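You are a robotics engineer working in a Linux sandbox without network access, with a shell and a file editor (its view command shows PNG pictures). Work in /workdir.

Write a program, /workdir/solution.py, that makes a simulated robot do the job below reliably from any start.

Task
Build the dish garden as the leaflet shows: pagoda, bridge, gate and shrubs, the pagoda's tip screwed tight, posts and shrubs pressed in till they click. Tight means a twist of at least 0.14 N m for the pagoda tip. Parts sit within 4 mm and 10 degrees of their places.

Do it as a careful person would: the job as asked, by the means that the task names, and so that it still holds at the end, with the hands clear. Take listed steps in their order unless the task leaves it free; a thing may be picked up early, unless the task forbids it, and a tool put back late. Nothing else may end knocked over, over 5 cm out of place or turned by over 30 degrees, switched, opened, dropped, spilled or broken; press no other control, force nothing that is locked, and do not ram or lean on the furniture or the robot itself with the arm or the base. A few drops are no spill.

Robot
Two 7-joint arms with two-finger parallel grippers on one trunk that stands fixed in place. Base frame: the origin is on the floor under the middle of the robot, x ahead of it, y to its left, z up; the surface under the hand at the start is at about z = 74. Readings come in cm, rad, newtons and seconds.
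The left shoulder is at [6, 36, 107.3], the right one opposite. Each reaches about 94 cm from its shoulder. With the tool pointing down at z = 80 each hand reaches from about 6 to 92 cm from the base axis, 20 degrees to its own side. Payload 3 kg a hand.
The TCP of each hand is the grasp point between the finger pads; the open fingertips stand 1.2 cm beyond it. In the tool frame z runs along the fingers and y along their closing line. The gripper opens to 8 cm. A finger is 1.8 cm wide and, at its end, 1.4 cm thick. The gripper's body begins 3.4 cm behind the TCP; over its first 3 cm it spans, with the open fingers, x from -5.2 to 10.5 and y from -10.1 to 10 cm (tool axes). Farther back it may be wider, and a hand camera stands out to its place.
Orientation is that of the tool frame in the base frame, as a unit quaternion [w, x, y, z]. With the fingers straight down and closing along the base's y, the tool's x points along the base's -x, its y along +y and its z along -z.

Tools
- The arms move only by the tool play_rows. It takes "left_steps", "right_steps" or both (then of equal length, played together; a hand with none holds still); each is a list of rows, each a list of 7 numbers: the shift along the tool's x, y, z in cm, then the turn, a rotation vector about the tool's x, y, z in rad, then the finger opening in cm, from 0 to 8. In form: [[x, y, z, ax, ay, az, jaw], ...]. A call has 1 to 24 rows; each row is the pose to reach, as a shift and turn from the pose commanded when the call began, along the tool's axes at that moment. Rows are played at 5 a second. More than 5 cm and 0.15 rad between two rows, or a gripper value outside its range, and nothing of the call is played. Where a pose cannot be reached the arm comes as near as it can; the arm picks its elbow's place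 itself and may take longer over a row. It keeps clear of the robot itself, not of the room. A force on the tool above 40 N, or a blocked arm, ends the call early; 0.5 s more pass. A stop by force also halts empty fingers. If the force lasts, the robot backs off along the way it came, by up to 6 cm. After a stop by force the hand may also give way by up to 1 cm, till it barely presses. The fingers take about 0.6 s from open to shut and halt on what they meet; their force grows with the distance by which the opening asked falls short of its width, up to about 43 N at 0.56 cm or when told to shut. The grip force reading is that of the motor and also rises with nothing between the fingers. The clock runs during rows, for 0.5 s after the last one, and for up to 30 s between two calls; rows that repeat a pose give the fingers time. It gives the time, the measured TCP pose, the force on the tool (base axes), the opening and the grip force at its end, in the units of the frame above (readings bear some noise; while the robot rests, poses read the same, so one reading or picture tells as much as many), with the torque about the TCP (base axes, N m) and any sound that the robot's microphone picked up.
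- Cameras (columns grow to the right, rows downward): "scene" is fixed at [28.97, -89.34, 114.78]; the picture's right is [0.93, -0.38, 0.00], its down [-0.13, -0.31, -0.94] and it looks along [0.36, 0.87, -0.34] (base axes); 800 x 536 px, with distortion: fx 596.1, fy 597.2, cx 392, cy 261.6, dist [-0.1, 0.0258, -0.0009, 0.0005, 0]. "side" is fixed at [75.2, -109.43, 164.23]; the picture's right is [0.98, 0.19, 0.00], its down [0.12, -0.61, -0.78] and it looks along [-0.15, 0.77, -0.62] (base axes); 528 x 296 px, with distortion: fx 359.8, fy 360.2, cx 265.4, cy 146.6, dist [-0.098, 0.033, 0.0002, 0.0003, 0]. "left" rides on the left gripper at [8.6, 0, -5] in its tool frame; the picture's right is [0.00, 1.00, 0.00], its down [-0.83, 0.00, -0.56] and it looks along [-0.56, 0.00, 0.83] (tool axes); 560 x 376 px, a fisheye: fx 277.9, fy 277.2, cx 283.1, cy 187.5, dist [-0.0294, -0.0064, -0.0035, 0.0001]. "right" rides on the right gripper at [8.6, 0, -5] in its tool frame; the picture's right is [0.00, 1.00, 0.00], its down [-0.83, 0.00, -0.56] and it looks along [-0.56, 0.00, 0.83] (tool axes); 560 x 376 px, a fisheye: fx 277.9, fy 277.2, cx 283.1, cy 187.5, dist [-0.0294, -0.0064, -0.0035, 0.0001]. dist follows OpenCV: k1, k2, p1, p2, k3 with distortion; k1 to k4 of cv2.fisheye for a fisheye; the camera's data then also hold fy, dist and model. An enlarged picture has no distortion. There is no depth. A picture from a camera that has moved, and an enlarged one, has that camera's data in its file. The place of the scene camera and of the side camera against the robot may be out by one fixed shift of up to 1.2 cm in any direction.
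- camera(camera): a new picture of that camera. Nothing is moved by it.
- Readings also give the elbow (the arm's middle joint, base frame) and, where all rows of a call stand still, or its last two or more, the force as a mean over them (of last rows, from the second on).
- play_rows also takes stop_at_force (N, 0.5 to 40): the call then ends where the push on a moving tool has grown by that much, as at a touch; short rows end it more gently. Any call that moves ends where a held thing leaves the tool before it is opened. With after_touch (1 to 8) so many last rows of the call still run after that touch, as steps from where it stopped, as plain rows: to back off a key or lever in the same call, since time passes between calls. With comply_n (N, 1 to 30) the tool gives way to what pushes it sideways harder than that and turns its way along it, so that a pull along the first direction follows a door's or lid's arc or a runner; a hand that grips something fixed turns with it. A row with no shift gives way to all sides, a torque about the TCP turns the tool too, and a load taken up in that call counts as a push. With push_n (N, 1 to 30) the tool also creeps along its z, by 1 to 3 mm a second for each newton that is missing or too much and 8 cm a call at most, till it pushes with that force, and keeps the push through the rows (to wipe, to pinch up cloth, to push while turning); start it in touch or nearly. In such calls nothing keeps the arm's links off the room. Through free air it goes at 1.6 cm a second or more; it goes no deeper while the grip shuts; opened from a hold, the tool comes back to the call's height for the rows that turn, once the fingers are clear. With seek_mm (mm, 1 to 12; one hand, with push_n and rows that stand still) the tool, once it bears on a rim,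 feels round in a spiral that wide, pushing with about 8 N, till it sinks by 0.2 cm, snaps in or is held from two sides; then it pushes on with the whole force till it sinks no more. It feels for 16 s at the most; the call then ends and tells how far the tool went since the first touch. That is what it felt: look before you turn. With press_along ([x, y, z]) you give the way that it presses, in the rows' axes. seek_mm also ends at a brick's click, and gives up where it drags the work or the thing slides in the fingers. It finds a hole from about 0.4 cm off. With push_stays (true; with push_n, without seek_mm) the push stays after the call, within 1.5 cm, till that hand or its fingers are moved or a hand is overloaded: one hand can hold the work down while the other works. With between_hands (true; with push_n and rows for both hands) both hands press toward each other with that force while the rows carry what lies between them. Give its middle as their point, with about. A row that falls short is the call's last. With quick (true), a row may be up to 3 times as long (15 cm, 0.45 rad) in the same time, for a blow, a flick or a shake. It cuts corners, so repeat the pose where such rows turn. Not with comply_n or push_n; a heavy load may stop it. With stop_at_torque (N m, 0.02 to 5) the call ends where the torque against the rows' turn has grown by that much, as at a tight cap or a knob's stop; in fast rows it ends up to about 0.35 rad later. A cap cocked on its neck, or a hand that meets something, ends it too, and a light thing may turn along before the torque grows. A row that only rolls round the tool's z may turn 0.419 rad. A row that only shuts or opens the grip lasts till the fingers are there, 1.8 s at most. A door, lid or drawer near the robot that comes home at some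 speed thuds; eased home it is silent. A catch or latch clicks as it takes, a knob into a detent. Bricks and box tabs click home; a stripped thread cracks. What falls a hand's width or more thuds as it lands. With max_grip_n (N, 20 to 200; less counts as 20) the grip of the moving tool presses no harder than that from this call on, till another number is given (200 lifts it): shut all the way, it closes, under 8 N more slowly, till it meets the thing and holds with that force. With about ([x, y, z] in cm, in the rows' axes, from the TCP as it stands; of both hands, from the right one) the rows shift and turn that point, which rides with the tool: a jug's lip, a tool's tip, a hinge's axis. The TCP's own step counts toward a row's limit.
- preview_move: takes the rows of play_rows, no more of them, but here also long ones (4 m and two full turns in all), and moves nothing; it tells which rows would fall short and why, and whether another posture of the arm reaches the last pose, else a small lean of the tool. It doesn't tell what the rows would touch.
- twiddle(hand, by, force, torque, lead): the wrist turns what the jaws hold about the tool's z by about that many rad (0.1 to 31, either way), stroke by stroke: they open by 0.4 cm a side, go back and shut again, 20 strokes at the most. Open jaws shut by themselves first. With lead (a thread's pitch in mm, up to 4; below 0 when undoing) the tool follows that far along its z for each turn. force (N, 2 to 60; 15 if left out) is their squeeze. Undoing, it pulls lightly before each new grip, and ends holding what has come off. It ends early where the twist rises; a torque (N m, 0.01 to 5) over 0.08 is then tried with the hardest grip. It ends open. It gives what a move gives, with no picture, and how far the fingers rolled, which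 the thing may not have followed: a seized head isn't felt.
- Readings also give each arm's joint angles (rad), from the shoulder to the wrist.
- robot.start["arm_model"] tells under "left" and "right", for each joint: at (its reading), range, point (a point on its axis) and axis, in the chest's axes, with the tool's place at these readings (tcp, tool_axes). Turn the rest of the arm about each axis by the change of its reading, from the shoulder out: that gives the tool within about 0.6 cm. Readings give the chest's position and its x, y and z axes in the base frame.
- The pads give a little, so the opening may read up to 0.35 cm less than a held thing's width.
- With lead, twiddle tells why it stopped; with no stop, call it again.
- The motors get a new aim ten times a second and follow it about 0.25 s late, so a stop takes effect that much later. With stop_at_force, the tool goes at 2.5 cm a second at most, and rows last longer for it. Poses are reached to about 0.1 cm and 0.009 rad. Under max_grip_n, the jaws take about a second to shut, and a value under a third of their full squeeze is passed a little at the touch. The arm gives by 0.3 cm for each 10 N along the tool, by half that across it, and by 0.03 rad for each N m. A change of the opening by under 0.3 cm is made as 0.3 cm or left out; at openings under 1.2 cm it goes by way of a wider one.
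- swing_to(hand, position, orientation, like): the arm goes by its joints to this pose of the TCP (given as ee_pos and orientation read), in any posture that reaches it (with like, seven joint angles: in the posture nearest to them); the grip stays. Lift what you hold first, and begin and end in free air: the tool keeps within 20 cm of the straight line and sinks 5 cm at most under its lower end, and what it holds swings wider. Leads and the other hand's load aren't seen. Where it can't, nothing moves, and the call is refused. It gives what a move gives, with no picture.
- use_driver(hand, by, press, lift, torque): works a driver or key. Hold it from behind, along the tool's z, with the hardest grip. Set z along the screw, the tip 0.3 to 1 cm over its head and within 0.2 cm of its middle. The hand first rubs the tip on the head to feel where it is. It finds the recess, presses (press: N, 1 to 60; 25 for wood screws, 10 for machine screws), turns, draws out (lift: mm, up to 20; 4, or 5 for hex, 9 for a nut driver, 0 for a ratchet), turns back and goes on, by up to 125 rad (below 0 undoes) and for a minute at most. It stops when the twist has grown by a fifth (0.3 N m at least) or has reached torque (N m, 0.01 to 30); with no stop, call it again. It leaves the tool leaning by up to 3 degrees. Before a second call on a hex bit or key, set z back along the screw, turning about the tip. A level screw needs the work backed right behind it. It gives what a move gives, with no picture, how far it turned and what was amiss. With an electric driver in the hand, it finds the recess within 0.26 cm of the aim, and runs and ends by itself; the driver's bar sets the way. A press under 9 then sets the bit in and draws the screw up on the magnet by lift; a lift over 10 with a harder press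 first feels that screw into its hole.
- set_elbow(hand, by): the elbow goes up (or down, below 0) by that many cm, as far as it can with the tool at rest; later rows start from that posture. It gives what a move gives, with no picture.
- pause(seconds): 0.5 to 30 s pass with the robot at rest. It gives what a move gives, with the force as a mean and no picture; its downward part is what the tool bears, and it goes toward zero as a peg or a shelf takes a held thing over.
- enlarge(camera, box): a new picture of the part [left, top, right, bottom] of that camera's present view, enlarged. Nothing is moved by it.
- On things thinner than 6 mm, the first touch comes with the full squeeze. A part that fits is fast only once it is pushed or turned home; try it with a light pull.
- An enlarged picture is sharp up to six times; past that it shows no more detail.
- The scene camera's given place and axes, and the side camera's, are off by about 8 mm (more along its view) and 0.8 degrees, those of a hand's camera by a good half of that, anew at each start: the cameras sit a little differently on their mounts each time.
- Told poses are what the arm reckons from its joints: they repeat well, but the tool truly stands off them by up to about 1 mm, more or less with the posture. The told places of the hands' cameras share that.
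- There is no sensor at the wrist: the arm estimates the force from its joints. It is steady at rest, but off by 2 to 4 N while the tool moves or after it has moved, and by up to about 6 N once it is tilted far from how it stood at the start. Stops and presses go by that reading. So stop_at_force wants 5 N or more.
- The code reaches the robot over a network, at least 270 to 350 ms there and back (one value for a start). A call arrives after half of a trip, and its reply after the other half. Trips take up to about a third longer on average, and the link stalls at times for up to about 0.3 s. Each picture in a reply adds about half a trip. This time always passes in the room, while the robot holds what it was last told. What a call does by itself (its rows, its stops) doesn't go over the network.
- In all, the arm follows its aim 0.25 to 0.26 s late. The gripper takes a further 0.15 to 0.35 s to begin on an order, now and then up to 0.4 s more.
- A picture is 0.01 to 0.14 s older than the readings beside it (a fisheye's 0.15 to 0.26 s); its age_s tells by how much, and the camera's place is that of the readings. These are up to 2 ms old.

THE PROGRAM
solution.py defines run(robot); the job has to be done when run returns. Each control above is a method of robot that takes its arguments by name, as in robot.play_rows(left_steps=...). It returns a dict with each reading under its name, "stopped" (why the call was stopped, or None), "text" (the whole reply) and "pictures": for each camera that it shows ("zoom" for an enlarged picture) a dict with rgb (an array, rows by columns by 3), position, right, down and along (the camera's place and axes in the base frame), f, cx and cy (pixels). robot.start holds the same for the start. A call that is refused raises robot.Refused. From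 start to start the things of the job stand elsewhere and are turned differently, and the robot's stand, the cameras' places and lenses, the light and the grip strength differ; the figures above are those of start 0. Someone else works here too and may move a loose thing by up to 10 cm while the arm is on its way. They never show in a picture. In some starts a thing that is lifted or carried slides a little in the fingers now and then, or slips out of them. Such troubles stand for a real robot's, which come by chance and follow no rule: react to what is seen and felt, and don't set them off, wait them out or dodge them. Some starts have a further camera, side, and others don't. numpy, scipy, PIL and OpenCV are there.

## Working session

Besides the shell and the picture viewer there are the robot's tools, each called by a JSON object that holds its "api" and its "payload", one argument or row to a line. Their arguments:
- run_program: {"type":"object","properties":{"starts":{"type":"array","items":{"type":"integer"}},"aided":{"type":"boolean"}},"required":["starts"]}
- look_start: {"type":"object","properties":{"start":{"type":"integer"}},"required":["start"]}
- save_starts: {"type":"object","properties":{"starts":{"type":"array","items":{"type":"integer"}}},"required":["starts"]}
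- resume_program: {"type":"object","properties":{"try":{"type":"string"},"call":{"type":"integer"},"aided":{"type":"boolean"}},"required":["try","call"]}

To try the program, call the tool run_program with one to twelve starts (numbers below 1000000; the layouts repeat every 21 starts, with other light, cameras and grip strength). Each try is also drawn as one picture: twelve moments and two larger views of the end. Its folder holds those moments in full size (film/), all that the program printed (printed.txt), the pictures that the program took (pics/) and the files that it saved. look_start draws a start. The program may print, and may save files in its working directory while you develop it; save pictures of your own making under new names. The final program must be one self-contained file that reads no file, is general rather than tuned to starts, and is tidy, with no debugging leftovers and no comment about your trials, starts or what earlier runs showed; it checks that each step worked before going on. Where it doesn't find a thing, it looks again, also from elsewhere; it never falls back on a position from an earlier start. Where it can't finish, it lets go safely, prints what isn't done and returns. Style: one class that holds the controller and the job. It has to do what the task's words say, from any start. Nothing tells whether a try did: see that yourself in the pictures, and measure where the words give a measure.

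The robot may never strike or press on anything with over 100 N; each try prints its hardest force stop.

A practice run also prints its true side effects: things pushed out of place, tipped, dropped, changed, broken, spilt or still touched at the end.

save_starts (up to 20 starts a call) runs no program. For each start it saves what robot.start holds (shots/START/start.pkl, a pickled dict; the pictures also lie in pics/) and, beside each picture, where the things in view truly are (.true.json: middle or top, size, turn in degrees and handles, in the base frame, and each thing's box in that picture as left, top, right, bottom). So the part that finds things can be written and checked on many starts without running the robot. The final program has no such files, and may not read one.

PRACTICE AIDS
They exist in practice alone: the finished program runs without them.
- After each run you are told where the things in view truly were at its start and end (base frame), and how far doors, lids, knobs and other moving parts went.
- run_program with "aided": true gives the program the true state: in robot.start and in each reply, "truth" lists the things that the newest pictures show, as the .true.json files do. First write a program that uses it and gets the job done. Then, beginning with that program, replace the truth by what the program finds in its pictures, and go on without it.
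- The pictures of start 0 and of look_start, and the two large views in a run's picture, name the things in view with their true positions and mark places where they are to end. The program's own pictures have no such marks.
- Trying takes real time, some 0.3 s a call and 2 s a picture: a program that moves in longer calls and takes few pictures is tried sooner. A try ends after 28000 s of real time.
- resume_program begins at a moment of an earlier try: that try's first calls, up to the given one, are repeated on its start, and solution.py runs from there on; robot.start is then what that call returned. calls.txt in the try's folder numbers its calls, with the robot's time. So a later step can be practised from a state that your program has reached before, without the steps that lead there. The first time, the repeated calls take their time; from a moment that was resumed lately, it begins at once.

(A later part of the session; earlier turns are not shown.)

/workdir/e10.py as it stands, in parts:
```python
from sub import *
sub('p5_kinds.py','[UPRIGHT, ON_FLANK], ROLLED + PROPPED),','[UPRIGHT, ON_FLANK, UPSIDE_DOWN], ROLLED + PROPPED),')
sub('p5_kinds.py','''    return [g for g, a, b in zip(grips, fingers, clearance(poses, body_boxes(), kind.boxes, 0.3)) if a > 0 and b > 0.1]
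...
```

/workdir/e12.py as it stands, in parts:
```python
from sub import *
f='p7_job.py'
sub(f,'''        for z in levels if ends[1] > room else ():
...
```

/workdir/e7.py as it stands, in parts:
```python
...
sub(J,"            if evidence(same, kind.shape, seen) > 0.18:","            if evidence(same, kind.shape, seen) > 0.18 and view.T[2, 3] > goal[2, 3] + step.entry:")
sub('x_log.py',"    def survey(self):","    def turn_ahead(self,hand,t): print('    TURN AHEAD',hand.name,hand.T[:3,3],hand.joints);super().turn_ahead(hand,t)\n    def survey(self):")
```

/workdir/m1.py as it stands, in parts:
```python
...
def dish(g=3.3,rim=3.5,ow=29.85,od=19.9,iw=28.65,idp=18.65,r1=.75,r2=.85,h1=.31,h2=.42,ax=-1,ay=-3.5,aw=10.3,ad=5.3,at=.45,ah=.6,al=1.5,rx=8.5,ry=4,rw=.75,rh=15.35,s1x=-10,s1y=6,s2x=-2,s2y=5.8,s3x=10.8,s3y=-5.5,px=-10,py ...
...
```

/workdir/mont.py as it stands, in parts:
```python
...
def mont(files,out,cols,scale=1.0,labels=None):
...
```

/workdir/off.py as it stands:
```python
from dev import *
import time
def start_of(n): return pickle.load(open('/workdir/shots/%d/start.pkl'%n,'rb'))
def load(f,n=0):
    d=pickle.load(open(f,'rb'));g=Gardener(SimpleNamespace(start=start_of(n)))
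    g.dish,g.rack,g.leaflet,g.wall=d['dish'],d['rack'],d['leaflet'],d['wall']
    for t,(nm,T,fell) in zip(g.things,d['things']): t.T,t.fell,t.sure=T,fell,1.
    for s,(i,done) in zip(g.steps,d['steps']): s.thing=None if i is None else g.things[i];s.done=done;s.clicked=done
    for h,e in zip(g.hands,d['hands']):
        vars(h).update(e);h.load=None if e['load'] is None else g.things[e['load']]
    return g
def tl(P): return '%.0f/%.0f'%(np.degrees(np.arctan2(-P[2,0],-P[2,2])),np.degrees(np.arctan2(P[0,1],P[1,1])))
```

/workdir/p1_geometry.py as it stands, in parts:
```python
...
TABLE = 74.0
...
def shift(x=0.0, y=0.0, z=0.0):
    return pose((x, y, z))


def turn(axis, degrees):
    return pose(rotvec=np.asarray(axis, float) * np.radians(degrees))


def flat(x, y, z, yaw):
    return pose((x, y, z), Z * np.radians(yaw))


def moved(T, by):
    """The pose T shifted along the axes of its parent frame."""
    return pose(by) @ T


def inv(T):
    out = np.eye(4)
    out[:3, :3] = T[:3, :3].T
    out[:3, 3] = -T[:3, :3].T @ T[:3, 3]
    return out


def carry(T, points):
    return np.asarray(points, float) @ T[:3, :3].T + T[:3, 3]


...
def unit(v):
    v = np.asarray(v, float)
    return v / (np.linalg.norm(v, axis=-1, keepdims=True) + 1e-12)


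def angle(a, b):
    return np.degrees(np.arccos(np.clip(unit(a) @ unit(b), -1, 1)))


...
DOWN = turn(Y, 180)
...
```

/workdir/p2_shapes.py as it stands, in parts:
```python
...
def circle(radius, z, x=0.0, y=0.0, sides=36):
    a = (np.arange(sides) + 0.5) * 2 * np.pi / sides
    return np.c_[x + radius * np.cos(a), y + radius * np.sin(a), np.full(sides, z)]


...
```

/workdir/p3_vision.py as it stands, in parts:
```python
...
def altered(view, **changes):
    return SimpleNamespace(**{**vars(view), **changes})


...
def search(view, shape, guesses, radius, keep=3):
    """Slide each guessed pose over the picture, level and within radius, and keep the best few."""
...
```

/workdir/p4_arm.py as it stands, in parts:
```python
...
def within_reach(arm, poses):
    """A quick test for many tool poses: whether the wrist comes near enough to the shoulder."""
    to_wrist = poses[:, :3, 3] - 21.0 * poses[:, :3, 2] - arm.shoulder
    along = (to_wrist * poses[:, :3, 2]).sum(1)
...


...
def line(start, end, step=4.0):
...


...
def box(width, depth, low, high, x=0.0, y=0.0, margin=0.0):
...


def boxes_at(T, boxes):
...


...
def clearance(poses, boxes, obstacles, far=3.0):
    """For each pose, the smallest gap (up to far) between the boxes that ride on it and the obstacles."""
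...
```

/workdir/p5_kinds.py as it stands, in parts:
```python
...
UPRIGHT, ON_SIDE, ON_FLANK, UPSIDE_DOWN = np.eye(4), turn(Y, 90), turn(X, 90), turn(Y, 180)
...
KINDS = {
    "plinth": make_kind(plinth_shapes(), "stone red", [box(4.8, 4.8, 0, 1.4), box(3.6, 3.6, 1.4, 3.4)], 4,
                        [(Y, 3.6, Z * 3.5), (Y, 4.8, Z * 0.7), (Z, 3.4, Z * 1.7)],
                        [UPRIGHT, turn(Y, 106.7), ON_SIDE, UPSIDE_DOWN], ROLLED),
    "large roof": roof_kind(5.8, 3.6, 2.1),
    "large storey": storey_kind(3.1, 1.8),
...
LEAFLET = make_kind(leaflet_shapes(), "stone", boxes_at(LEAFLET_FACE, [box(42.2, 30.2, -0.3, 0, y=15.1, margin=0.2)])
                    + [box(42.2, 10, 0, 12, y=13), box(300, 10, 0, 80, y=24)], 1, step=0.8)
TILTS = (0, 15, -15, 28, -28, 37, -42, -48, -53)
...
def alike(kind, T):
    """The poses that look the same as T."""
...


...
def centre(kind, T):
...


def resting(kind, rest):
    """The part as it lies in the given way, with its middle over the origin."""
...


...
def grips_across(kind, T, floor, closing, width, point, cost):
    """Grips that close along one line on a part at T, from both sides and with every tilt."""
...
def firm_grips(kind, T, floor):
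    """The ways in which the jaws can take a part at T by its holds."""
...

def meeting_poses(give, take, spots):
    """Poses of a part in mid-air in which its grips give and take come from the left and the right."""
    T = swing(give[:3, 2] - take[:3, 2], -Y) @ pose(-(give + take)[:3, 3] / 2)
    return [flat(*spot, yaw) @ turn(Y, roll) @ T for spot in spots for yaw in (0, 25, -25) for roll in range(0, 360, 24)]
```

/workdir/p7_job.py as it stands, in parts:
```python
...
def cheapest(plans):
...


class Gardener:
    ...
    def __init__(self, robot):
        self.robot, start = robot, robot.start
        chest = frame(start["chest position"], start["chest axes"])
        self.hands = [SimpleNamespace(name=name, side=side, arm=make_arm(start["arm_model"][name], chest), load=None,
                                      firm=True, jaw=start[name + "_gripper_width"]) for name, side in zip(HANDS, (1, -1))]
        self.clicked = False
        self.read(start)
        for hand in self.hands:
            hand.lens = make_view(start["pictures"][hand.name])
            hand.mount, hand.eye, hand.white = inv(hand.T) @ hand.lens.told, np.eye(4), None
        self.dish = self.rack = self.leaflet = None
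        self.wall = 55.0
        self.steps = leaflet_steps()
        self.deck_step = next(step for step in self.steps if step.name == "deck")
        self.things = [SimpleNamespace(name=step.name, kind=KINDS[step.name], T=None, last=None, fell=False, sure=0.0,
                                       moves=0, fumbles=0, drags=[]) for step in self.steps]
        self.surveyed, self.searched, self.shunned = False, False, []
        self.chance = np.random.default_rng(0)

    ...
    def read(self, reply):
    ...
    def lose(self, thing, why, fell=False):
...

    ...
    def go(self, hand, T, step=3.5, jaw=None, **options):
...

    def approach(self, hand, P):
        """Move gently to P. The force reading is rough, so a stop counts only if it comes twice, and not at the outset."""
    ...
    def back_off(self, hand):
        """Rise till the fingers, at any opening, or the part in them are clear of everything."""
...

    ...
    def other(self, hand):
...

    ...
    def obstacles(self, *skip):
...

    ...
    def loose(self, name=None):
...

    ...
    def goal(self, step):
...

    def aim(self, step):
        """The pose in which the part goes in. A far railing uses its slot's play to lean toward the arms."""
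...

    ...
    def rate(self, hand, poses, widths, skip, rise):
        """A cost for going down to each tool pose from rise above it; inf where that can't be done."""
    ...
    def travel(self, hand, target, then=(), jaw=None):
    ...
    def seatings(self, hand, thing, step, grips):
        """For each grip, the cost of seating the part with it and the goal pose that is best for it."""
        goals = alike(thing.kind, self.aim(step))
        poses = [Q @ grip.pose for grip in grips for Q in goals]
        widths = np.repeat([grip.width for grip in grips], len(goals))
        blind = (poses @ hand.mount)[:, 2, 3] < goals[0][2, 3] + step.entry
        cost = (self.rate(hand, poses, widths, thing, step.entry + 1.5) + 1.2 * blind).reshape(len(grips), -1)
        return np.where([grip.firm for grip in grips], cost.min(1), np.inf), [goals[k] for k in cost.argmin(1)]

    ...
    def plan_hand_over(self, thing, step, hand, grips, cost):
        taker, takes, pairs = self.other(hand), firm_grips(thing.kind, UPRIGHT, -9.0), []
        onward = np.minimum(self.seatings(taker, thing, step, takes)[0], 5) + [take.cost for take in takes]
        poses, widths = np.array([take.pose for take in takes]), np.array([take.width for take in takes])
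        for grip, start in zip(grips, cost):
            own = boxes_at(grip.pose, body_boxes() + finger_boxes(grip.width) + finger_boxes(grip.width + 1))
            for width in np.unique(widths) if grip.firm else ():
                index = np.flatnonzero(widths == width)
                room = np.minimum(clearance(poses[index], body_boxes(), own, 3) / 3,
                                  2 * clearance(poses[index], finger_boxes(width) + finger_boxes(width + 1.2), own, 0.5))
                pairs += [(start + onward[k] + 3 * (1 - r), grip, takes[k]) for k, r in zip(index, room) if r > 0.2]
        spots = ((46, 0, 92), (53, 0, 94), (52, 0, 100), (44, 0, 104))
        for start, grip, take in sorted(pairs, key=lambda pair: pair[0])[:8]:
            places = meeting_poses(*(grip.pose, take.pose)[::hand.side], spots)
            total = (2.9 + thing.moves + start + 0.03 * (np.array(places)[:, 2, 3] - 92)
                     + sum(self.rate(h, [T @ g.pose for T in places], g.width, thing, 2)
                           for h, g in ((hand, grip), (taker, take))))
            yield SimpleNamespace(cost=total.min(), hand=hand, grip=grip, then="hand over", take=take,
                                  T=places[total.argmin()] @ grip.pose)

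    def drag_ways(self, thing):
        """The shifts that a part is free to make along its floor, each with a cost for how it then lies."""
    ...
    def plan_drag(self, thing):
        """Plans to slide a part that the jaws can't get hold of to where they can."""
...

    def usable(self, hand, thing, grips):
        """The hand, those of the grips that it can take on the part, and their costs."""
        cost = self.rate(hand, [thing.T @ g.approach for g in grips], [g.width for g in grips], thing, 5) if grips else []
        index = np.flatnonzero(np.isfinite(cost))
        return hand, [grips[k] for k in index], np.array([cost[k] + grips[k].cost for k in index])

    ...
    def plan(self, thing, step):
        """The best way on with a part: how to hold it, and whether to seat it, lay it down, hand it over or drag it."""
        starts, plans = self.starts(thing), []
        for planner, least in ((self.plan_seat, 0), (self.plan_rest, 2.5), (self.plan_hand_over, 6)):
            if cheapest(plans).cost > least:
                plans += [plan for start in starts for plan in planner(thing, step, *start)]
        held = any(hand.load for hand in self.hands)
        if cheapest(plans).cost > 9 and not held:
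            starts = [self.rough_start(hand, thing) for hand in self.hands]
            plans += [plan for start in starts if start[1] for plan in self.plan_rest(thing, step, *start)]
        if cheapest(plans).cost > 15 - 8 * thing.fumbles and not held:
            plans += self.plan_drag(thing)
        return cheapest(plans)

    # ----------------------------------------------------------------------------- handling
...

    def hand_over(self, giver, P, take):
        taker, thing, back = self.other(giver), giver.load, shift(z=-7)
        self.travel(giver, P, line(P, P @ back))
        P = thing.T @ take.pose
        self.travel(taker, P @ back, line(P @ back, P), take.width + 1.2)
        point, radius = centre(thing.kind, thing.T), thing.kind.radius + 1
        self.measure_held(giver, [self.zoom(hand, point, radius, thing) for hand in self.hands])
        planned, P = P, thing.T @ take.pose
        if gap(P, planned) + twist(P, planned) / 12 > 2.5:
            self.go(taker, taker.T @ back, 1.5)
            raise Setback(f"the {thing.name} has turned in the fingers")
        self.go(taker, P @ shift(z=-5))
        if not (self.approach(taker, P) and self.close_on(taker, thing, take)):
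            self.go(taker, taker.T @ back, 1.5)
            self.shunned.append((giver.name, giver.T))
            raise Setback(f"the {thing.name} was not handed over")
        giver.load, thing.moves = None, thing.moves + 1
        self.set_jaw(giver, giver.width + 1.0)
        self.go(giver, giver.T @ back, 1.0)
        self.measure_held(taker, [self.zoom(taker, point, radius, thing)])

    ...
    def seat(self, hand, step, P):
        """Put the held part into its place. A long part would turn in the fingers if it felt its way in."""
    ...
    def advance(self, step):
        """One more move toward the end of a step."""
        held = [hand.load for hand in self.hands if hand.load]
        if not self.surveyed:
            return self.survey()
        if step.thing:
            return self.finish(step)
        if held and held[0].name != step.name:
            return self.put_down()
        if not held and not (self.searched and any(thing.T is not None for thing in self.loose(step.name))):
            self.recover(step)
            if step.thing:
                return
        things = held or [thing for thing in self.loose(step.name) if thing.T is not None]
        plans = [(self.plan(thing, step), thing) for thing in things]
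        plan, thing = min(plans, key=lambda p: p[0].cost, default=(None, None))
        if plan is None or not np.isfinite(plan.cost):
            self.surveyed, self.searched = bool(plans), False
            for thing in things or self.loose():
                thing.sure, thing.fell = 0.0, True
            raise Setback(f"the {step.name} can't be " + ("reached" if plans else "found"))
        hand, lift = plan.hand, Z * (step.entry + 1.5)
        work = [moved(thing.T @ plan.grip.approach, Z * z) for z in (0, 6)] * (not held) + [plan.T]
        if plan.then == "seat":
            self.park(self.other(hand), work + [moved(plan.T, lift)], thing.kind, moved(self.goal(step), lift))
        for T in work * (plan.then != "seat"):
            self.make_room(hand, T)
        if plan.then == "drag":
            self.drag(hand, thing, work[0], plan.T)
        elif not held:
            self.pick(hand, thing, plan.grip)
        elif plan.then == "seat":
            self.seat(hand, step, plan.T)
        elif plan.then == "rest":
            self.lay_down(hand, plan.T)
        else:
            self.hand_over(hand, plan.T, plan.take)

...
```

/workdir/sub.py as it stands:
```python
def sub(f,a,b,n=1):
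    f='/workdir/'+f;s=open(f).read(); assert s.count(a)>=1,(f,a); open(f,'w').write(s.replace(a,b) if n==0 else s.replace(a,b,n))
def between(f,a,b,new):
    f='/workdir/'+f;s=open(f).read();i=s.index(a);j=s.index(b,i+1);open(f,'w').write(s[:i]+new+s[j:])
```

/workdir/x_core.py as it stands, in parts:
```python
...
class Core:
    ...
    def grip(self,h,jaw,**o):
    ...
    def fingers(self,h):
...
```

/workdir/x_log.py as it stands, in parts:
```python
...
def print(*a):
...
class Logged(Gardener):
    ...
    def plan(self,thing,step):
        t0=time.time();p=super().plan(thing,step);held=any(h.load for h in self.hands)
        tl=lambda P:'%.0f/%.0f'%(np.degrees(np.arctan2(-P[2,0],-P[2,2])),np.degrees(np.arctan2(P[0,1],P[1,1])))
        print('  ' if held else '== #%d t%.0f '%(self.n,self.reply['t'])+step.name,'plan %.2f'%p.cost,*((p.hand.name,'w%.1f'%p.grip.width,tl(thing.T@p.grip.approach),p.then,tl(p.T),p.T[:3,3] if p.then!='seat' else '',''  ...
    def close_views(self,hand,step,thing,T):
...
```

```bash
cd /workdir; cat > t66.py <<'E'
import glob,re,numpy as np,os,json,pickle
seen=set();out=[]
for f in sorted(glob.glob('runs/*/log.txt')):
    s=int(f.split('start')[1].split('/')[0]);L=open(f).read().split('\n')
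    for i,l in enumerate(L):
        if 'no longer where' in l:
            m=[x for x in L[max(0,i-3):i] if 'LOSE' in x]
            if not m: continue
            name=re.search(r'LOSE #\d+ (.*?) \[',m[-1]).group(1);p=np.array(re.search(r'\[(.*?)\]',m[-1]).group(1).split(),float)
            t=[x for x in L[max(0,i-9):i+25] if 'TRUTH' in x and name.split()[-1] in x]
            for x in t:
                q=np.array(re.search(r'\[(.*?)\]',x).group(1).split(),float)
                d=np.linalg.norm((q-p)[:2])
                if 4<d<10.5 and abs(q[2]-p[2])<.6 and (s,name) not in seen:
                    seen.add((s,name));r=lambda v:min(np.linalg.norm(v-[6,y,107.3]) for y in(36,-36));out.append((r(p),r(q),s,name,p,q,d))
for o in sorted(out,key=lambda o:-o[0]): print('%.1f -> %.1f  %d %s %s %s %.1f  base %.1f'%(*o,np.linalg.norm(o[5][:2])))
E
python3 t66.py
```

```text
91.2 -> 86.0  152 large storey [ 91.1  -40.34  74.9 ] [ 85.7 -37.5  74.9] 6.1  base 93.5
85.0 -> 86.6  53 large roof [ 83.68 -23.82  75.05] [ 86.1 -28.7  75.1] 5.4  base 90.8
80.5 -> 79.3  198 plinth [ 78.7  -21.75  75.7 ] [ 78.4 -28.6  75.7] 6.9  base 83.5
80.2 -> 72.8  19 large roof [ 79.09 -43.35  75.05] [ 70.6 -45.4  75.1] 8.7  base 83.9
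80.1 -> 88.6  166 large roof [ 78.99 -43.47  75.05] [ 88.2 -43.5  75.1] 9.2  base 98.3
78.4 -> 80.5  191 plinth [ 76.22 -21.52  75.7 ] [ 79.8 -29.5  75.7] 8.7  base 85.1
76.9 -> 73.7  84 large storey [ 75.73 -33.66  74.9 ] [ 72.2 -37.7  74.9] 5.4  base 81.5
76.7 -> 84.3  187 plinth [ 75.87 -33.49  75.7 ] [ 83.9 -29.5  75.7] 9.0  base 88.9
72.8 -> 67.6  75 small storey [ 71.07 -38.04  74.8 ] [ 64.8 -43.3  74.8] 8.2  base 77.9
71.7 -> 71.9  186 medium roof [ 69.8  -30.79  74.95] [ 70.1 -39.7  74.9] 8.9  base 80.6
71.7 -> 68.7  160 large storey [ 69.3  -26.69  74.9 ] [ 66.5 -32.8  74.9] 6.7  base 74.1
70.0 -> 66.7  46 medium roof [ 67.8  -29.59  74.95] [ 64.3 -34.6  74.9] 6.1  base 73.0
68.5 -> 70.0  183 tip [ 65.8  -27.53  75.08] [ 68.1 -36.7  75. ] 9.5  base 77.4
67.1 -> 63.3  156 large storey [ 64.81 -35.63  74.9 ] [ 60.  -41.9  74.9] 7.9  base 73.2
66.9 -> 59.6  195 medium roof [ 64.35 -31.45  74.95] [ 55.9 -32.3  74.9] 8.5  base 64.6
66.4 -> 59.1  189 plinth [ 64.35 -32.68  75.7 ] [ 55.9 -37.2  75.7] 9.6  base 67.1
64.8 -> 66.9  91 deck [51.89 -3.39 75.2 ] [57.8 -8.4 75.2] 7.7  base 58.4
64.6 -> 65.3  185 large storey [ 61.17 -44.66  74.9 ] [ 62.7 -37.7  74.9] 7.1  base 73.2
63.9 -> 70.7  92 large storey [ 60.75 -29.65  74.9 ] [ 68.8 -35.1  74.9] 9.7  base 77.2
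62.2 -> 59.9  64 lintel [48.9  4.9 74.7] [49.4 10.7 74.7] 5.8  base 50.5
61.9 -> 59.0  59 lintel [ 51.83 -10.13  74.7 ] [ 51.  -16.1  74.7] 6.0  base 53.5
61.4 -> 68.2  57 small storey [ 57.49 -44.22  74.8 ] [ 64.3 -50.2  74.8] 9.1  base 81.6
59.3 -> 58.5  142 large storey [ 53.98 -23.3   74.9 ] [ 51.2 -18.   74.9] 6.0  base 54.3
59.0 -> 55.2  93 large roof [47.95 -9.94 75.05] [ 45.6 -14.9  75.1] 5.5  base 48.0
58.7 -> 60.5  158 plinth [ 54.91 -43.39  75.7 ] [ 55.6 -50.1  75.7] 6.7  base 74.8
58.1 -> 52.1  154 plinth [ 49.26 -13.56  75.7 ] [ 44.2 -19.9  75.7] 8.1  base 48.5
57.9 -> 64.4  180 large storey [ 47.9  -12.53  74.9 ] [54.8 -9.2 74.9] 7.7  base 55.6
57.3 -> 63.4  137 deck [ 51.59 -22.98  75.2 ] [ 57.9 -18.7  75.2] 7.6  base 60.8
56.3 -> 63.0  193 plinth [ 52.53 -37.44  75.7 ] [ 60.5 -38.1  75.7] 8.0  base 71.5
55.5 -> 51.1  77 deck [ 45.08 -13.26  75.2 ] [ 38.8 -13.6  75.2] 6.3  base 41.1
55.3 -> 60.0  153 deck [ 48.89 -22.19  75.2 ] [ 53.1 -17.4  75.2] 6.4  base 55.9
55.2 -> 50.9  6 deck [ 48.77 -22.42  75.2 ] [ 43.9 -24.7  75.2] 5.4  base 50.4
54.0 -> 50.6  155 deck [47.06 22.   75.2 ] [41.  18.5 75.2] 7.0  base 45.0
51.8 -> 48.0  162 large roof [ 46.28 -31.45  75.05] [ 40.9 -28.9  75.1] 6.0  base 50.1
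49.2 -> 55.5  45 red shrub [ 40.7  -20.82  75.89] [ 46.3 -14.2  75.9] 8.7  base 48.4
```

```bash
cd /workdir; ls runs/055_start189/s*adv.pk | head -40 | tr '\n' ' '; cat > t67.py <<'E'
from off import *
f=sorted(glob.glob('runs/055_start189/s*adv.pk'))[2]
g=load(f,0);print([(t.name,t.T is not None) for t in g.things][:3],g.dish[:2,3],g.leaflet[:2,3])
rng=np.random.default_rng(1)
for name,y in (('plinth',-38),('large roof',-38),('small storey',-38),('tip',-38),('green shrub',38)):
    th=next(t for t in g.things if t.name==name);st=next(s for s in g.steps if s.name==name);T0=th.T
    for d in (93.5,95,96.5,98):
        row=[]
        for k in range(2):
            th.T=flat(6+np.sqrt(d*d-32**2),y,TABLE,rng.uniform(0,360))@resting(th.kind,th.kind.rests[0]);t0=time.time()
            p=g.plan(th,st);row.append('%.1f %s %.0fs'%(p.cost,getattr(p,'then','')+('' if not np.isfinite(p.cost) or p.grip.firm else '/rough'),time.time()-t0))
        print(name,d,row,flush=True)
    th.T=T0
E
python3 t67.py
```

```text
runs/055_start189/s0000_adv.pk runs/055_start189/s0027_adv.pk runs/055_start189/s0068_adv.pk runs/055_start189/s0085_adv.pk runs/055_start189/s0100_adv.pk runs/055_start189/s0102_adv.pk runs/055_start189/s0112_adv.pk runs/055_start189/s0123_adv.pk runs/055_start189/s0125_adv.pk runs/055_start189/s0134_adv.pk runs/055_start189/s0148_adv.pk runs/055_start189/s0150_adv.pk runs/055_start189/s0158_adv.pk runs/055_start189/s0168_adv.pk runs/055_start189/s0170_adv.pk runs/055_start189/s0178_adv.pk runs/055_start189/s0191_adv.pk runs/055_start189/s0193_adv.pk runs/055_start189/s0200_adv.pk runs/055_start189/s0209_adv.pk runs/055_start189/s0211_adv.pk runs/055_start189/s0218_adv.pk runs/055_start189/s0224_adv.pk runs/055_start189/s0232_adv.pk runs/055_start189/s0241_adv.pk runs/055_start189/s0258_adv.pk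 runs/055_start189/s0266_adv.pk runs/055_start189/s0278_adv.pk runs/055_start189/s0280_adv.pk runs/055_start189/s0289_adv.pk runs/055_start189/s0301_adv.pk runs/055_start189/s0303_adv.pk runs/055_start189/s0310_adv.pk runs/055_start189/s0331_adv.pk runs/055_start189/s0333_adv.pk runs/055_start189/s0341_adv.pk runs/055_start189/s0348_adv.pk runs/055_start189/s0357_adv.pk runs/055_start189/s0372_adv.pk runs/055_start189/s0374_adv.pk [('plinth', False), ('large roof', True), ('large storey', True)] [68.501 -2.339] [82.775 -2.858]
plinth 93.5 ['3.5 seat 1s', '3.9 seat 2s']
plinth 95 ['12.4 rest/rough 5s', '5.0 seat 1s']
plinth 96.5 ['14.1 rest/rough 5s', '15.0 rest/rough 12s']
plinth 98 ['inf drag 14s', 'inf drag 14s']
large roof 93.5 ['4.7 rest 1s', '4.7 rest 1s']
large roof 95 ['11.2 rest/rough 5s', '11.4 rest/rough 5s']
large roof 96.5 ['inf drag 8s', '13.5 rest/rough 4s']
large roof 98 ['inf drag 10s', 'inf drag 10s']
small storey 93.5 ['8.7 rest/rough 7s', '8.5 rest/rough 6s']
small storey 95 ['9.8 rest/rough 6s', '9.6 rest/rough 6s']
small storey 96.5 ['inf drag 8s', 'inf drag 7s']
small storey 98 ['inf drag 11s', 'inf drag 11s']
tip 93.5 ['4.4 rest 1s', '8.5 rest/rough 6s']
tip 95 ['11.8 rest/rough 4s', '10.0 rest/rough 5s']
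tip 96.5 ['inf drag 7s', '11.0 rest/rough 4s']
tip 98 ['inf drag 8s', 'inf drag 5s']
green shrub 93.5 ['2.8 seat 1s', '9.3 rest/rough 6s']
green shrub 95 ['4.6 rest 1s', '10.9 rest/rough 5s']
green shrub 96.5 ['inf drag 16s', '10.0 rest/rough 6s']
green shrub 98 ['inf drag 17s', 'inf drag 16s']
```

```bash
cd /workdir; python3 - <<'E'
from sub import *
f='p5_kinds.py'
sub(f,'''def meeting_poses(give, take, spots):''','''def hooking(kind, T, way, slant, depth):
    """The pose of a post that slants down behind a part at T, by that share of its height, to pull it along the way."""
    levels = carry(T, kind.hull)[:, 2]
    end = *carry(T, kind.core.mean(0))[:2], levels.max() - depth * np.ptp(levels)
    post = flat(*end, np.degrees(np.arctan2(way[1], way[0]))) @ turn(Y, slant) @ shift(z=1.2)
    poses = [moved(post, -unit(way) * by) for by in np.arange(0, 12, 0.3)]
    return poses[np.argmax(clearance(poses, KINDS["post"].boxes, boxes_at(T, kind.boxes)) > 0.6)]


def meeting_poses(give, take, spots):''')
f='p7_job.py'
sub(f,'''        self.surveyed, self.searched, self.shunned = False, False, []
''','''        self.surveyed, self.searched, self.shunned, self.errand = False, False, [], None
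''')
sub(f,'''        goals = alike(thing.kind, self.aim(step))
''','''        goals = alike(thing.kind, self.aim(step))
        goals += [Q @ shift(z=6.53) @ UPSIDE_DOWN for Q in goals if step is self.errand]
''')
sub(f,'''        taker, takes, pairs = self.other(hand), firm_grips(thing.kind, UPRIGHT, -9.0), []
''','''        taker, takes, pairs = self.other(hand), firm_grips(thing.kind, UPRIGHT, -9.0), []
        takes += firm_grips(thing.kind, UPSIDE_DOWN, -9.0) if step is self.errand else []
''')
sub(f,'''    def usable(self, hand, thing, grips):''','''    def plan_rake(self, thing):
        """Plans for an errand: a post, held like a long finger, is to pull a far part nearer."""
        hand, step = self.hands[int(thing.T[1, 3] < 0)], self.steps[-2]
        home = (hand.arm.shoulder - centre(thing.kind, thing.T)) * [1, 1, 0]
        ways = [(way, score) for way, score in self.drag_ways(thing) if angle(way, home) < 45 and 4 < way @ unit(way) < 13]
        for (way, score), slant, depth in itertools.product(sorted(ways, key=lambda w: w[1])[:12], (42, 56), (0.3, 0.5, 0.7)):
            stroke = [moved(hooking(thing.kind, thing.T, way, slant, depth), way * share) for share in (0, 0.5, 1)]
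            if clearance(stroke, KINDS["post"].boxes, self.obstacles(thing)).min() > 0.15:
                costs = [self.rate(hand, [Q @ shift(z=z) @ DOWN for Q in stroke], 1.5, thing, 4).max() for z in (4.9, 5.8)]
                errand = altered(step, seat=inv(self.dish) @ stroke[0], entry=2.5, thing=None, tried_seat=True,
                                 part=thing, found=thing.T, way=way)
                yield SimpleNamespace(cost=26 - 8 * thing.fumbles + score - 4 * depth + min(costs[0], costs[1] + 3),
                                      then="rake", errand=errand)

    def usable(self, hand, thing, grips):''')
sub(f,'''            plans += self.plan_drag(thing)
''','''            plans += self.plan_drag(thing)
            plans += self.plan_rake(thing) if centre(thing.kind, thing.T)[0] > 88 and self.loose("post") else []
''')
sub(f,'''    def hand_over(self, giver, P, take):''','''    def rake(self, hand, errand, P):
        """Put the held post down behind the errand's part at P, and pull."""
        above, thing = moved(P, Z * 4), errand.part
        self.travel(hand, above, line(above, P))
        self.errand = None
        self.approach(hand, P)
        self.go(hand, moved(hand.T, errand.way), 0.4, stop_at_force=14)
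        thing.T, thing.fumbles = moved(errand.found, (hand.T - P)[:3, 3] * [1, 1, 0]), 0
        thing.drags.append(errand.way)
        self.back_off(hand)
        self.lose(thing, "was out of reach and has been raked nearer", fell=True)

    def hand_over(self, giver, P, take):''')
sub(f,'''        held = [hand.load for hand in self.hands if hand.load]
        if not self.surveyed:''','''        step, held = self.errand or step, [hand.load for hand in self.hands if hand.load]
        if not self.surveyed:''')
sub(f,'''            self.surveyed, self.searched = bool(plans), False
''','''            self.surveyed, self.searched, self.errand = bool(plans), False, None
''')
sub(f,'''        hand, lift = plan.hand, Z * (step.entry + 1.5)
''','''        if plan.then == "rake":
            self.errand = plan.errand
            return
        hand, lift = plan.hand, Z * (step.entry + 1.5)
''')
sub(f,'''            self.seat(hand, step, plan.T)
''','''            (self.rake if step is self.errand else self.seat)(hand, step, plan.T)
''')
sub('x_log.py','''p=super().plan(thing,step);held=any(h.load for h in self.hands)
''','''p=super().plan(thing,step);held=any(h.load for h in self.hands)
        if getattr(p,'then','')=='rake': Q=self.goal(p.errand);print('== #%d RAKE %s plan %.2f'%(self.n,step.name,p.cost),Q[:3,3],Q[:3,2],p.errand.way,'%.1fs'%(time.time()-t0));return p
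''')
E
cat > t68.py <<'E'
from off import *
f=sorted(glob.glob('runs/055_start189/s*adv.pk'))[2]
g=load(f,0)
rng=np.random.default_rng(1)
for name,y in (('plinth',-38),('large roof',-28),('small storey',-38),('tip',-48),('green shrub',38),('green shrub',22.4)):
    th=next(t for t in g.things if t.name==name);st=next(s for s in g.steps if s.name==name);T0=th.T
    for d in (97,98.5,100,101.5):
        th.T=flat(6+np.sqrt(d*d-32**2-(abs(y)-36)**2),y,TABLE,rng.uniform(0,360))@resting(th.kind,th.kind.rests[0]);t0=time.time();g.errand=None
        p=cheapest(g.plan_rake(th));s='%.1f %.0fs'%(p.cost,time.time()-t0)
        if np.isfinite(p.cost):
            g.errand=e=p.errand;Q=g.goal(e);t0=time.time();q=cheapest([g.plan(t,e) for t in g.loose('post')])
            s+=' %s slant %.0f way %s | %.1f %s %.0fs'%(carry(Q,-1.2*Z),angle(Q[:3,2],Z),e.way[:2],q.cost,getattr(q,'then',''),time.time()-t0)
        print(name,d,centre(th.kind,th.T)[:2],s,flush=True)
    th.T=T0
E
python3 t68.py
```

```text
plinth 97 [ 97.548 -38.   ] inf 6s
plinth 98.5 [ 99.136 -38.   ] inf 2s
plinth 100 [100.721 -38.   ] inf 3s
plinth 101.5 [102.303 -38.   ] inf 3s
large roof 97 [ 97.22 -28.  ] inf 2s
large roof 98.5 [ 98.813 -28.   ] inf 3s
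large roof 100 [100.403 -28.   ] inf 1s
large roof 101.5 [101.991 -28.   ] inf 1s
small storey 97 [ 97.548 -38.   ] inf 3s
small storey 98.5 [ 99.136 -38.   ] inf 1s
small storey 100 [100.721 -38.   ] inf 1s
small storey 101.5 [102.303 -38.   ] inf 2s
tip 97 [ 96.78 -48.  ] inf 4s
tip 98.5 [ 98.381 -48.   ] inf 1s
tip 100 [ 99.979 -48.   ] inf 1s
tip 101.5 [101.573 -48.   ] inf 1s
green shrub 97 [97.548 38.   ] inf 12s
green shrub 98.5 [99.136 38.   ] inf 12s
green shrub 100 [100.721  38.   ] inf 7s
green shrub 101.5 [102.303  38.   ] inf 5s
green shrub 97 [96.554 22.4  ] inf 7s
green shrub 98.5 [98.159 22.4  ] inf 7s
green shrub 100 [99.761 22.4  ] inf 5s
green shrub 101.5 [101.359  22.4  ] inf 4s
```

```bash
cd /workdir; cat > t69.py <<'E'
from off import *
f=sorted(glob.glob('runs/055_start189/s*adv.pk'))[2]
g=load(f,0)
th=next(t for t in g.things if t.name=='small storey');th.T=flat(97.5,-38,TABLE,20)
hand=g.hands[1];way=-8*X
print([ (w[0][:2].round(1),round(w[1],1)) for w in sorted(g.drag_ways(th),key=lambda w:w[1])[:8]])
for slant in (42,56):
  for depth in (.3,.5,.7):
    Q=hooking(th.kind,th.T,way,slant,depth);print(slant,depth,carry(Q,-1.2*Z),clearance([Q],KINDS['post'].boxes,g.obstacles(th)),[(g.rate(hand,[Q@shift(z=z)@DOWN],1.5,th,4),(Q@shift(z=z))[:3,3],within_reach(hand.arm,np.array([Q@shift(z=z)@DOWN]))) for z in (4.9,5.8)])
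print(g.obstacles(th)[-25:][:0], [ (B[:3,3],h) for B,h,m in boxes_at(g.leaflet,LEAFLET.boxes)])
E
python3 t69.py; python3 - <<'E'
import pickle,glob
import numpy as np
for r in sorted(glob.glob('/workdir/runs/05[56]_*')):
    d=pickle.load(open(sorted(glob.glob(r+'/s*adv.pk'))[2],'rb'));print(r[-3:],int(r[-3:])%21,d['leaflet'][:2,3].round(1),np.degrees(np.arctan2(d['leaflet'][1,0],d['leaflet'][0,0])).round(1),end=' | ')
E
```

```text
[(array([-6.5, -4.7]), np.float64(-2.6)), (array([-8.6, -8.3]), np.float64(-2.5)), (array([-7.4, -9.5]), np.float64(-2.5)), (array([-10.6,  -5.6]), np.float64(-2.5)), (array([-9.7, -7.1]), np.float64(-2.5)), (array([-5.8, -5.6]), np.float64(-2.4)), (array([ -8.5, -14.7]), np.float64(-2.3)), (array([-16. ,  -5.8]), np.float64(-2.3))]
42 0.3 [101.415 -37.992  75.12 ] [-2.951] [(array([inf]), array([ 97.333, -37.992,  79.653]), array([False])), (array([inf]), array([ 96.731, -37.992,  80.322]), array([False]))]
42 0.5 [101.715 -37.992  74.8  ] [-2.824] [(array([inf]), array([ 97.633, -37.992,  79.333]), array([False])), (array([inf]), array([ 97.031, -37.992,  80.002]), array([False]))]
42 0.7 [102.015 -37.992  74.48 ] [0.] [(array([inf]), array([ 97.933, -37.992,  79.013]), array([False])), (array([inf]), array([ 97.331, -37.992,  79.682]), array([False]))]
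56 0.3 [102.315 -37.992  75.12 ] [-3.] [(array([inf]), array([ 97.257, -37.992,  78.531]), array([False])), (array([inf]), array([ 96.511, -37.992,  79.034]), array([False]))]
56 0.5 [102.615 -37.992  74.8  ] [0.] [(array([inf]), array([ 97.557, -37.992,  78.211]), array([False])), (array([inf]), array([ 96.811, -37.992,  78.714]), array([False]))]
56 0.7 [103.215 -37.992  74.48 ] [0.] [(array([inf]), array([ 98.157, -37.992,  77.891]), array([False])), (array([inf]), array([ 97.411, -37.992,  78.394]), array([False]))]
[] [(array([90.4  , -3.543, 87.39 ]), array([21.1 , 15.1 ,  0.15])), (array([95.722, -4.019, 80.025]), array([21.1,  5. ,  6. ])), (array([106.675,  -5.004, 114.026]), array([150.,   5.,  40.]))]
180 12 [ 82.2 -11.3] -89.8 | 181 13 [80.4  0.4] -86.4 | 182 14 [ 85.4 -10.9] -89.6 | 183 15 [ 85.4 -11.1] -89.1 | 184 16 [85.2  3.9] -89.8 | 185 17 [ 85.6 -11.1] -88.5 | 186 18 [85.4 -1.3] -89.9 | 187 19 [85.4 -2.4] -88.8 | 188 20 [84.2 -3.6] -88.9 | 189 0 [82.8 -2.9] -95.1 | 190 1 [82.7 -6.1] -89.3 | 191 2 [84.8 -1.9] -89.3 | 192 3 [85.4 -1. ] -90.2 | 193 4 [85.3 -1.1] -90.1 | 194 5 [ 84.6 -12.6] -86.9 | 195 6 [85.5 -6. ] -90.1 | 196 7 [85.8 -1. ] -89.7 | 197 8 [84.4  4.5] -88.3 | 198 9 [84.6 -1.4] -91.1 | 199 10 [ 84.7 -10.9] -89.3 | 200 11 [90.4 -7.8] -90.0 | 201 12 [ 82.1 -11.4] -89.1 | 202 13 [80.4  0.6] -86.3 | 203 14 [ 85.2 -11.3] -89.7 | 
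```

```bash
cd /workdir; grep -n "def lintel_shapes" -A8 p2_shapes.py; cat > t70.py <<'E'
from off import *
ims=[];lab=[]
for r in (189,200,202,198,191,184):
    d=pickle.load(open(sorted(glob.glob('runs/05[56]_start%d/s*adv.pk'%r))[2],'rb'));p=json.load(open(glob.glob('runs/05[56]_start%d/pics/000_scene.json'%r)[0])) if 0 else None
    import json
    R=glob.glob('runs/05[56]_start%d'%r)[0];c=json.load(open(R+'/pics/000_scene.json'));im=cv2.imread(R+'/pics/000_scene.png')
    A=np.array([c['right'],c['down'],c['along']]);K=np.array([[c['f'],0,c['cx']],[0,c.get('fy',c['f']),c['cy']],[0,0,1]])
    pr=lambda P:cv2.projectPoints((np.array(P,float)-c['position'])@A.T,np.zeros(3),np.zeros(3),K,np.array(c['dist'],float))[0][:,0]
    for x in (100,105,110):
        for q in pr([(x,y,74) for y in range(-60,-10,3)]): cv2.circle(im,tuple(int(v) for v in q),2,(0,0,255),-1)
    for q in pr(carry(d['leaflet'],[(x,19,0) for x in range(10,60,2)])): cv2.circle(im,tuple(int(v) for v in q),2,(255,0,0),-1)
    ims.append(im[200:480,440:800]);lab.append(str(r))
mont(ims,'v/a.png',3,1,lab)
E
python3 t70.py
```

```text
130:def lintel_shapes():
131-    holes = [drawn(circle(0.363, z, x, sides=16), n) for x in (-3.1, 3.1) for z, n in ((0, -Z), (1.4, Z))]
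132-    return [block(10.4, 2.0, 0, 1.4), *holes]
133-
134-
135-def dish_shapes():
136-    shapes = [drawn(oblong(29.82, 19.82, 3.56)), drawn(oblong(28.6, 18.6, 3.56))]
137-    for spots, radii in ((SHRUB_SOCKETS, (0.75, 0.313)), (POST_SOCKETS, (0.85, 0.426))):
138-        shapes += [drawn(circle(r, LAWN, x, y, 20)) for x, y in spots for r in radii]
```

View /workdir/v/a.png

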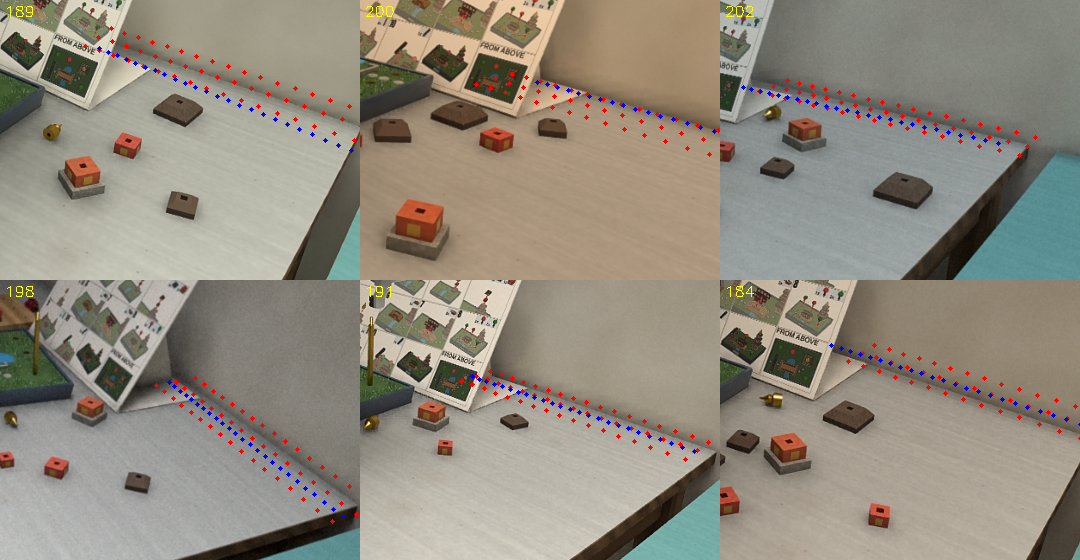

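```bash
cd /workdir; python3 - <<'E'
from sub import *
f='p5_kinds.py'
between(f,'def hooking(','def meeting_poses','''def end_grips():
    """The grips that hold the lintel by either end, so that it lengthens the fingers."""
    poses = [(ON_SIDE @ turn(Z, a), Z * 4.2 + X * 0.7) for a in (0, 180)]
    return [grip for T, point in poses for grip in grips_across(KINDS["lintel"], T, -9.0, Y, 2.0, point, 0.0)]


def hooking(kind, T, way, slope, depth):
    """The pose of the lintel as it slopes down behind a part at T, by that share of its height, to pull it along the way."""
    levels = carry(T, kind.hull)[:, 2]
    end = *carry(T, kind.core.mean(0))[:2], levels.max() - depth * np.ptp(levels)
    lintel = flat(*end, np.degrees(np.arctan2(way[1], way[0]))) @ turn(Y, -slope) @ shift(5.2)
    poses = [moved(lintel, -unit(way) * by) for by in np.arange(0, 12, 0.2)]
    return poses[np.argmax(clearance(poses, KINDS["lintel"].boxes, boxes_at(T, kind.boxes)) > 0.5)]


''')
sub(f,'box(300, 10, 0, 80, y=24)','box(300, 10, 0, 80, y=26)')
f='p7_job.py'
sub(f,'''        goals += [Q @ shift(z=6.53) @ UPSIDE_DOWN for Q in goals if step is self.errand]
''','')
sub(f,'''        taker, takes, pairs = self.other(hand), firm_grips(thing.kind, UPRIGHT, -9.0), []
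        takes += firm_grips(thing.kind, UPSIDE_DOWN, -9.0) if step is self.errand else []
''','''        taker, pairs = self.other(hand), []
        takes = end_grips() if step is self.errand else firm_grips(thing.kind, UPRIGHT, -9.0)
''')
between(f,'    def plan_rake(','    def usable(','''    def plan_rake(self, thing):
        """Plans for an errand in which the lintel, held by its end, is to pull a far part nearer."""
        hand, grips, lintel = self.hands[int(thing.T[1, 3] < 0)], end_grips(), self.things[-1]
        home = (hand.arm.shoulder - centre(thing.kind, thing.T)) * [1, 1, 0]
        ways = [(way, score) for way, score in self.drag_ways(thing) if angle(way, home) < 45 and 4 < way @ unit(way) < 13]
        for (way, score), slope, depth in itertools.product(sorted(ways, key=lambda w: w[1])[:15], (38, 52), (0.4, 0.65)):
            stroke = [moved(hooking(thing.kind, thing.T, way, slope, depth), way * share) for share in (0, 0.5, 1)]
            cost = self.rate(hand, [Q @ grip.pose for Q in stroke for grip in grips], 2.0, lintel, 4).reshape(3, -1).max(0)
            touches = clearance(stroke, lintel.kind.boxes, self.obstacles(thing, lintel)).min() < 0.15
            errand = altered(self.steps[-1], seat=inv(self.dish) @ stroke[0], entry=2.5, tried_seat=True,
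                             part=thing, found=thing.T, way=way)
            yield SimpleNamespace(cost=26 - 8 * thing.fumbles + score - 4 * depth + 5 * touches + cost.min(),
                                  then="rake", errand=errand)

''')
sub(f,'''centre(thing.kind, thing.T)[0] > 88 and self.loose("post") else []''','''centre(thing.kind, thing.T)[0] > 88 and thing.name != "lintel" else []''')
sub(f,"Put the held post down behind","Put the held lintel's end down behind")
E
grep -n "def between" -A8 sub.py
cat > t68.py <<'E'
from off import *
f=sorted(glob.glob('runs/055_start18%s/s*adv.pk'%sys.argv[1]))[2]
g=load(f,0);print(len(end_grips()),[(carry(inv(e.pose),KINDS['lintel'].hull)[:,2].max().round(1)) for e in end_grips()])
rng=np.random.default_rng(1)
for name,y in (('plinth',-38),('large roof',-28),('small storey',-38),('tip',-48),('green shrub',38),('green shrub',22.4)):
    th=next(t for t in g.things if t.name==name);st=next(s for s in g.steps if s.name==name);T0=th.T
    for d in (97,98.5,100,101.5):
        th.T=flat(6+np.sqrt(d*d-32**2-(abs(y)-36)**2),y,TABLE,rng.uniform(0,360))@resting(th.kind,th.kind.rests[0]);t0=time.time();g.errand=None
        p=cheapest(g.plan_rake(th));s='%.1f %.0fs'%(p.cost,time.time()-t0)
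        if np.isfinite(p.cost):
            g.errand=e=p.errand;Q=g.goal(e);t0=time.time();q=g.plan(g.things[-1],e)
            s+=' %s slope %.0f way %s | %.1f %s %s %.0fs'%(carry(Q,-5.2*X).round(1),90-angle(Q[:3,0],Z),e.way[:2].round(1),q.cost,q.hand.name,getattr(q,'then',''),time.time()-t0)
        print(name,d,centre(th.kind,th.T)[:2].round(1),s,flush=True)
    th.T=T0
E
python3 t68.py 7
```

```text
3:def between(f,a,b,new):
4-    f='/workdir/'+f;s=open(f).read();i=s.index(a);j=s.index(b,i+1);open(f,'w').write(s[:i]+new+s[j:])
36 [np.float64(9.4), np.float64(9.3), np.float64(9.3), np.float64(8.6), np.float64(8.6), np.float64(7.9), np.float64(7.5), np.float64(6.8), np.float64(6.2), np.float64(9.4), np.float64(9.3), np.float64(9.3), np.float64(8.6), np.float64(8.6), np.float64(7.9), np.float64(7.5), np.float64(6.8), np.float64(6.2), np.float64(9.4), np.float64(9.3), np.float64(9.3), np.float64(8.6), np.float64(8.6), np.float64(7.9), np.float64(7.5), np.float64(6.8), np.float64(6.2), np.float64(9.4), np.float64(9.3), np.float64(9.3), np.float64(8.6), np.float64(8.6), np.float64(7.9), np.float64(7.5), np.float64(6.8), np.float64(6.2)]
plinth 97 [ 97.5 -38. ] 21.9 18s [103.3 -38.4  75.2] slope 38 way [-5.   0.3] | 5.9 left hand over 6s
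plinth 98.5 [ 99.1 -38. ] 23.3 16s [104.  -38.3  76. ] slope 38 way [-8.   0.6] | 6.1 left hand over 5s
plinth 100 [100.7 -38. ] inf 12s
plinth 101.5 [102.3 -38. ] inf 11s
large roof 97 [ 97.2 -28. ] 22.7 7s [101.2 -25.8  74.7] slope 38 way [-7.1 -3.8] | 7.6 left hand over 5s
large roof 98.5 [ 98.8 -28. ] inf 6s
large roof 100 [100.4 -28. ] inf 5s
large roof 101.5 [102. -28.] inf 4s
small storey 97 [ 97.5 -38. ] 21.8 11s [100.5 -38.2  74.6] slope 52 way [-8.   0.6] | 4.8 left hand over 5s
small storey 98.5 [ 99.1 -38. ] 22.0 11s [102.7 -38.2  74.6] slope 38 way [-12.    0.8] | 5.4 left hand over 5s
small storey 100 [100.7 -38. ] 23.9 10s [103.7 -38.2  75. ] slope 38 way [-8.   0.6] | 6.3 left hand over 5s
small storey 101.5 [102.3 -38. ] inf 9s
tip 97 [ 96.8 -48. ] 21.8 12s [100.3 -49.5  74.8] slope 52 way [-7.8  1.7] | 5.3 left hand over 5s
tip 98.5 [ 98.4 -48. ] 22.0 10s [101.8 -47.4  74.8] slope 38 way [-12.    0.8] | 5.1 left hand over 5s
tip 100 [100. -48.] inf 9s
tip 101.5 [101.6 -48. ] inf 11s
green shrub 97 [97.5 38. ] 23.1 10s [101.6  40.1  76.3] slope 38 way [-7.5 -2.7] | 4.9 right hand over 5s
green shrub 98.5 [99.1 38. ] 21.7 10s [102.8  38.9  75.3] slope 38 way [-8.  -0.6] | 5.3 right hand over 6s
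green shrub 100 [100.7  38. ] inf 7s
green shrub 101.5 [102.3  38. ] inf 6s
green shrub 97 [96.6 22.4] 29.5 6s [99.5 19.2 76.3] slope 38 way [-6.5  4.7] | 6.3 right hand over 5s
green shrub 98.5 [98.2 22.4] 23.8 6s [100.9  21.9  76.3] slope 38 way [-7.1  3.8] | 6.8 right hand over 5s
green shrub 100 [99.8 22.4] inf 6s
green shrub 101.5 [101.4  22.4] inf 4s
```

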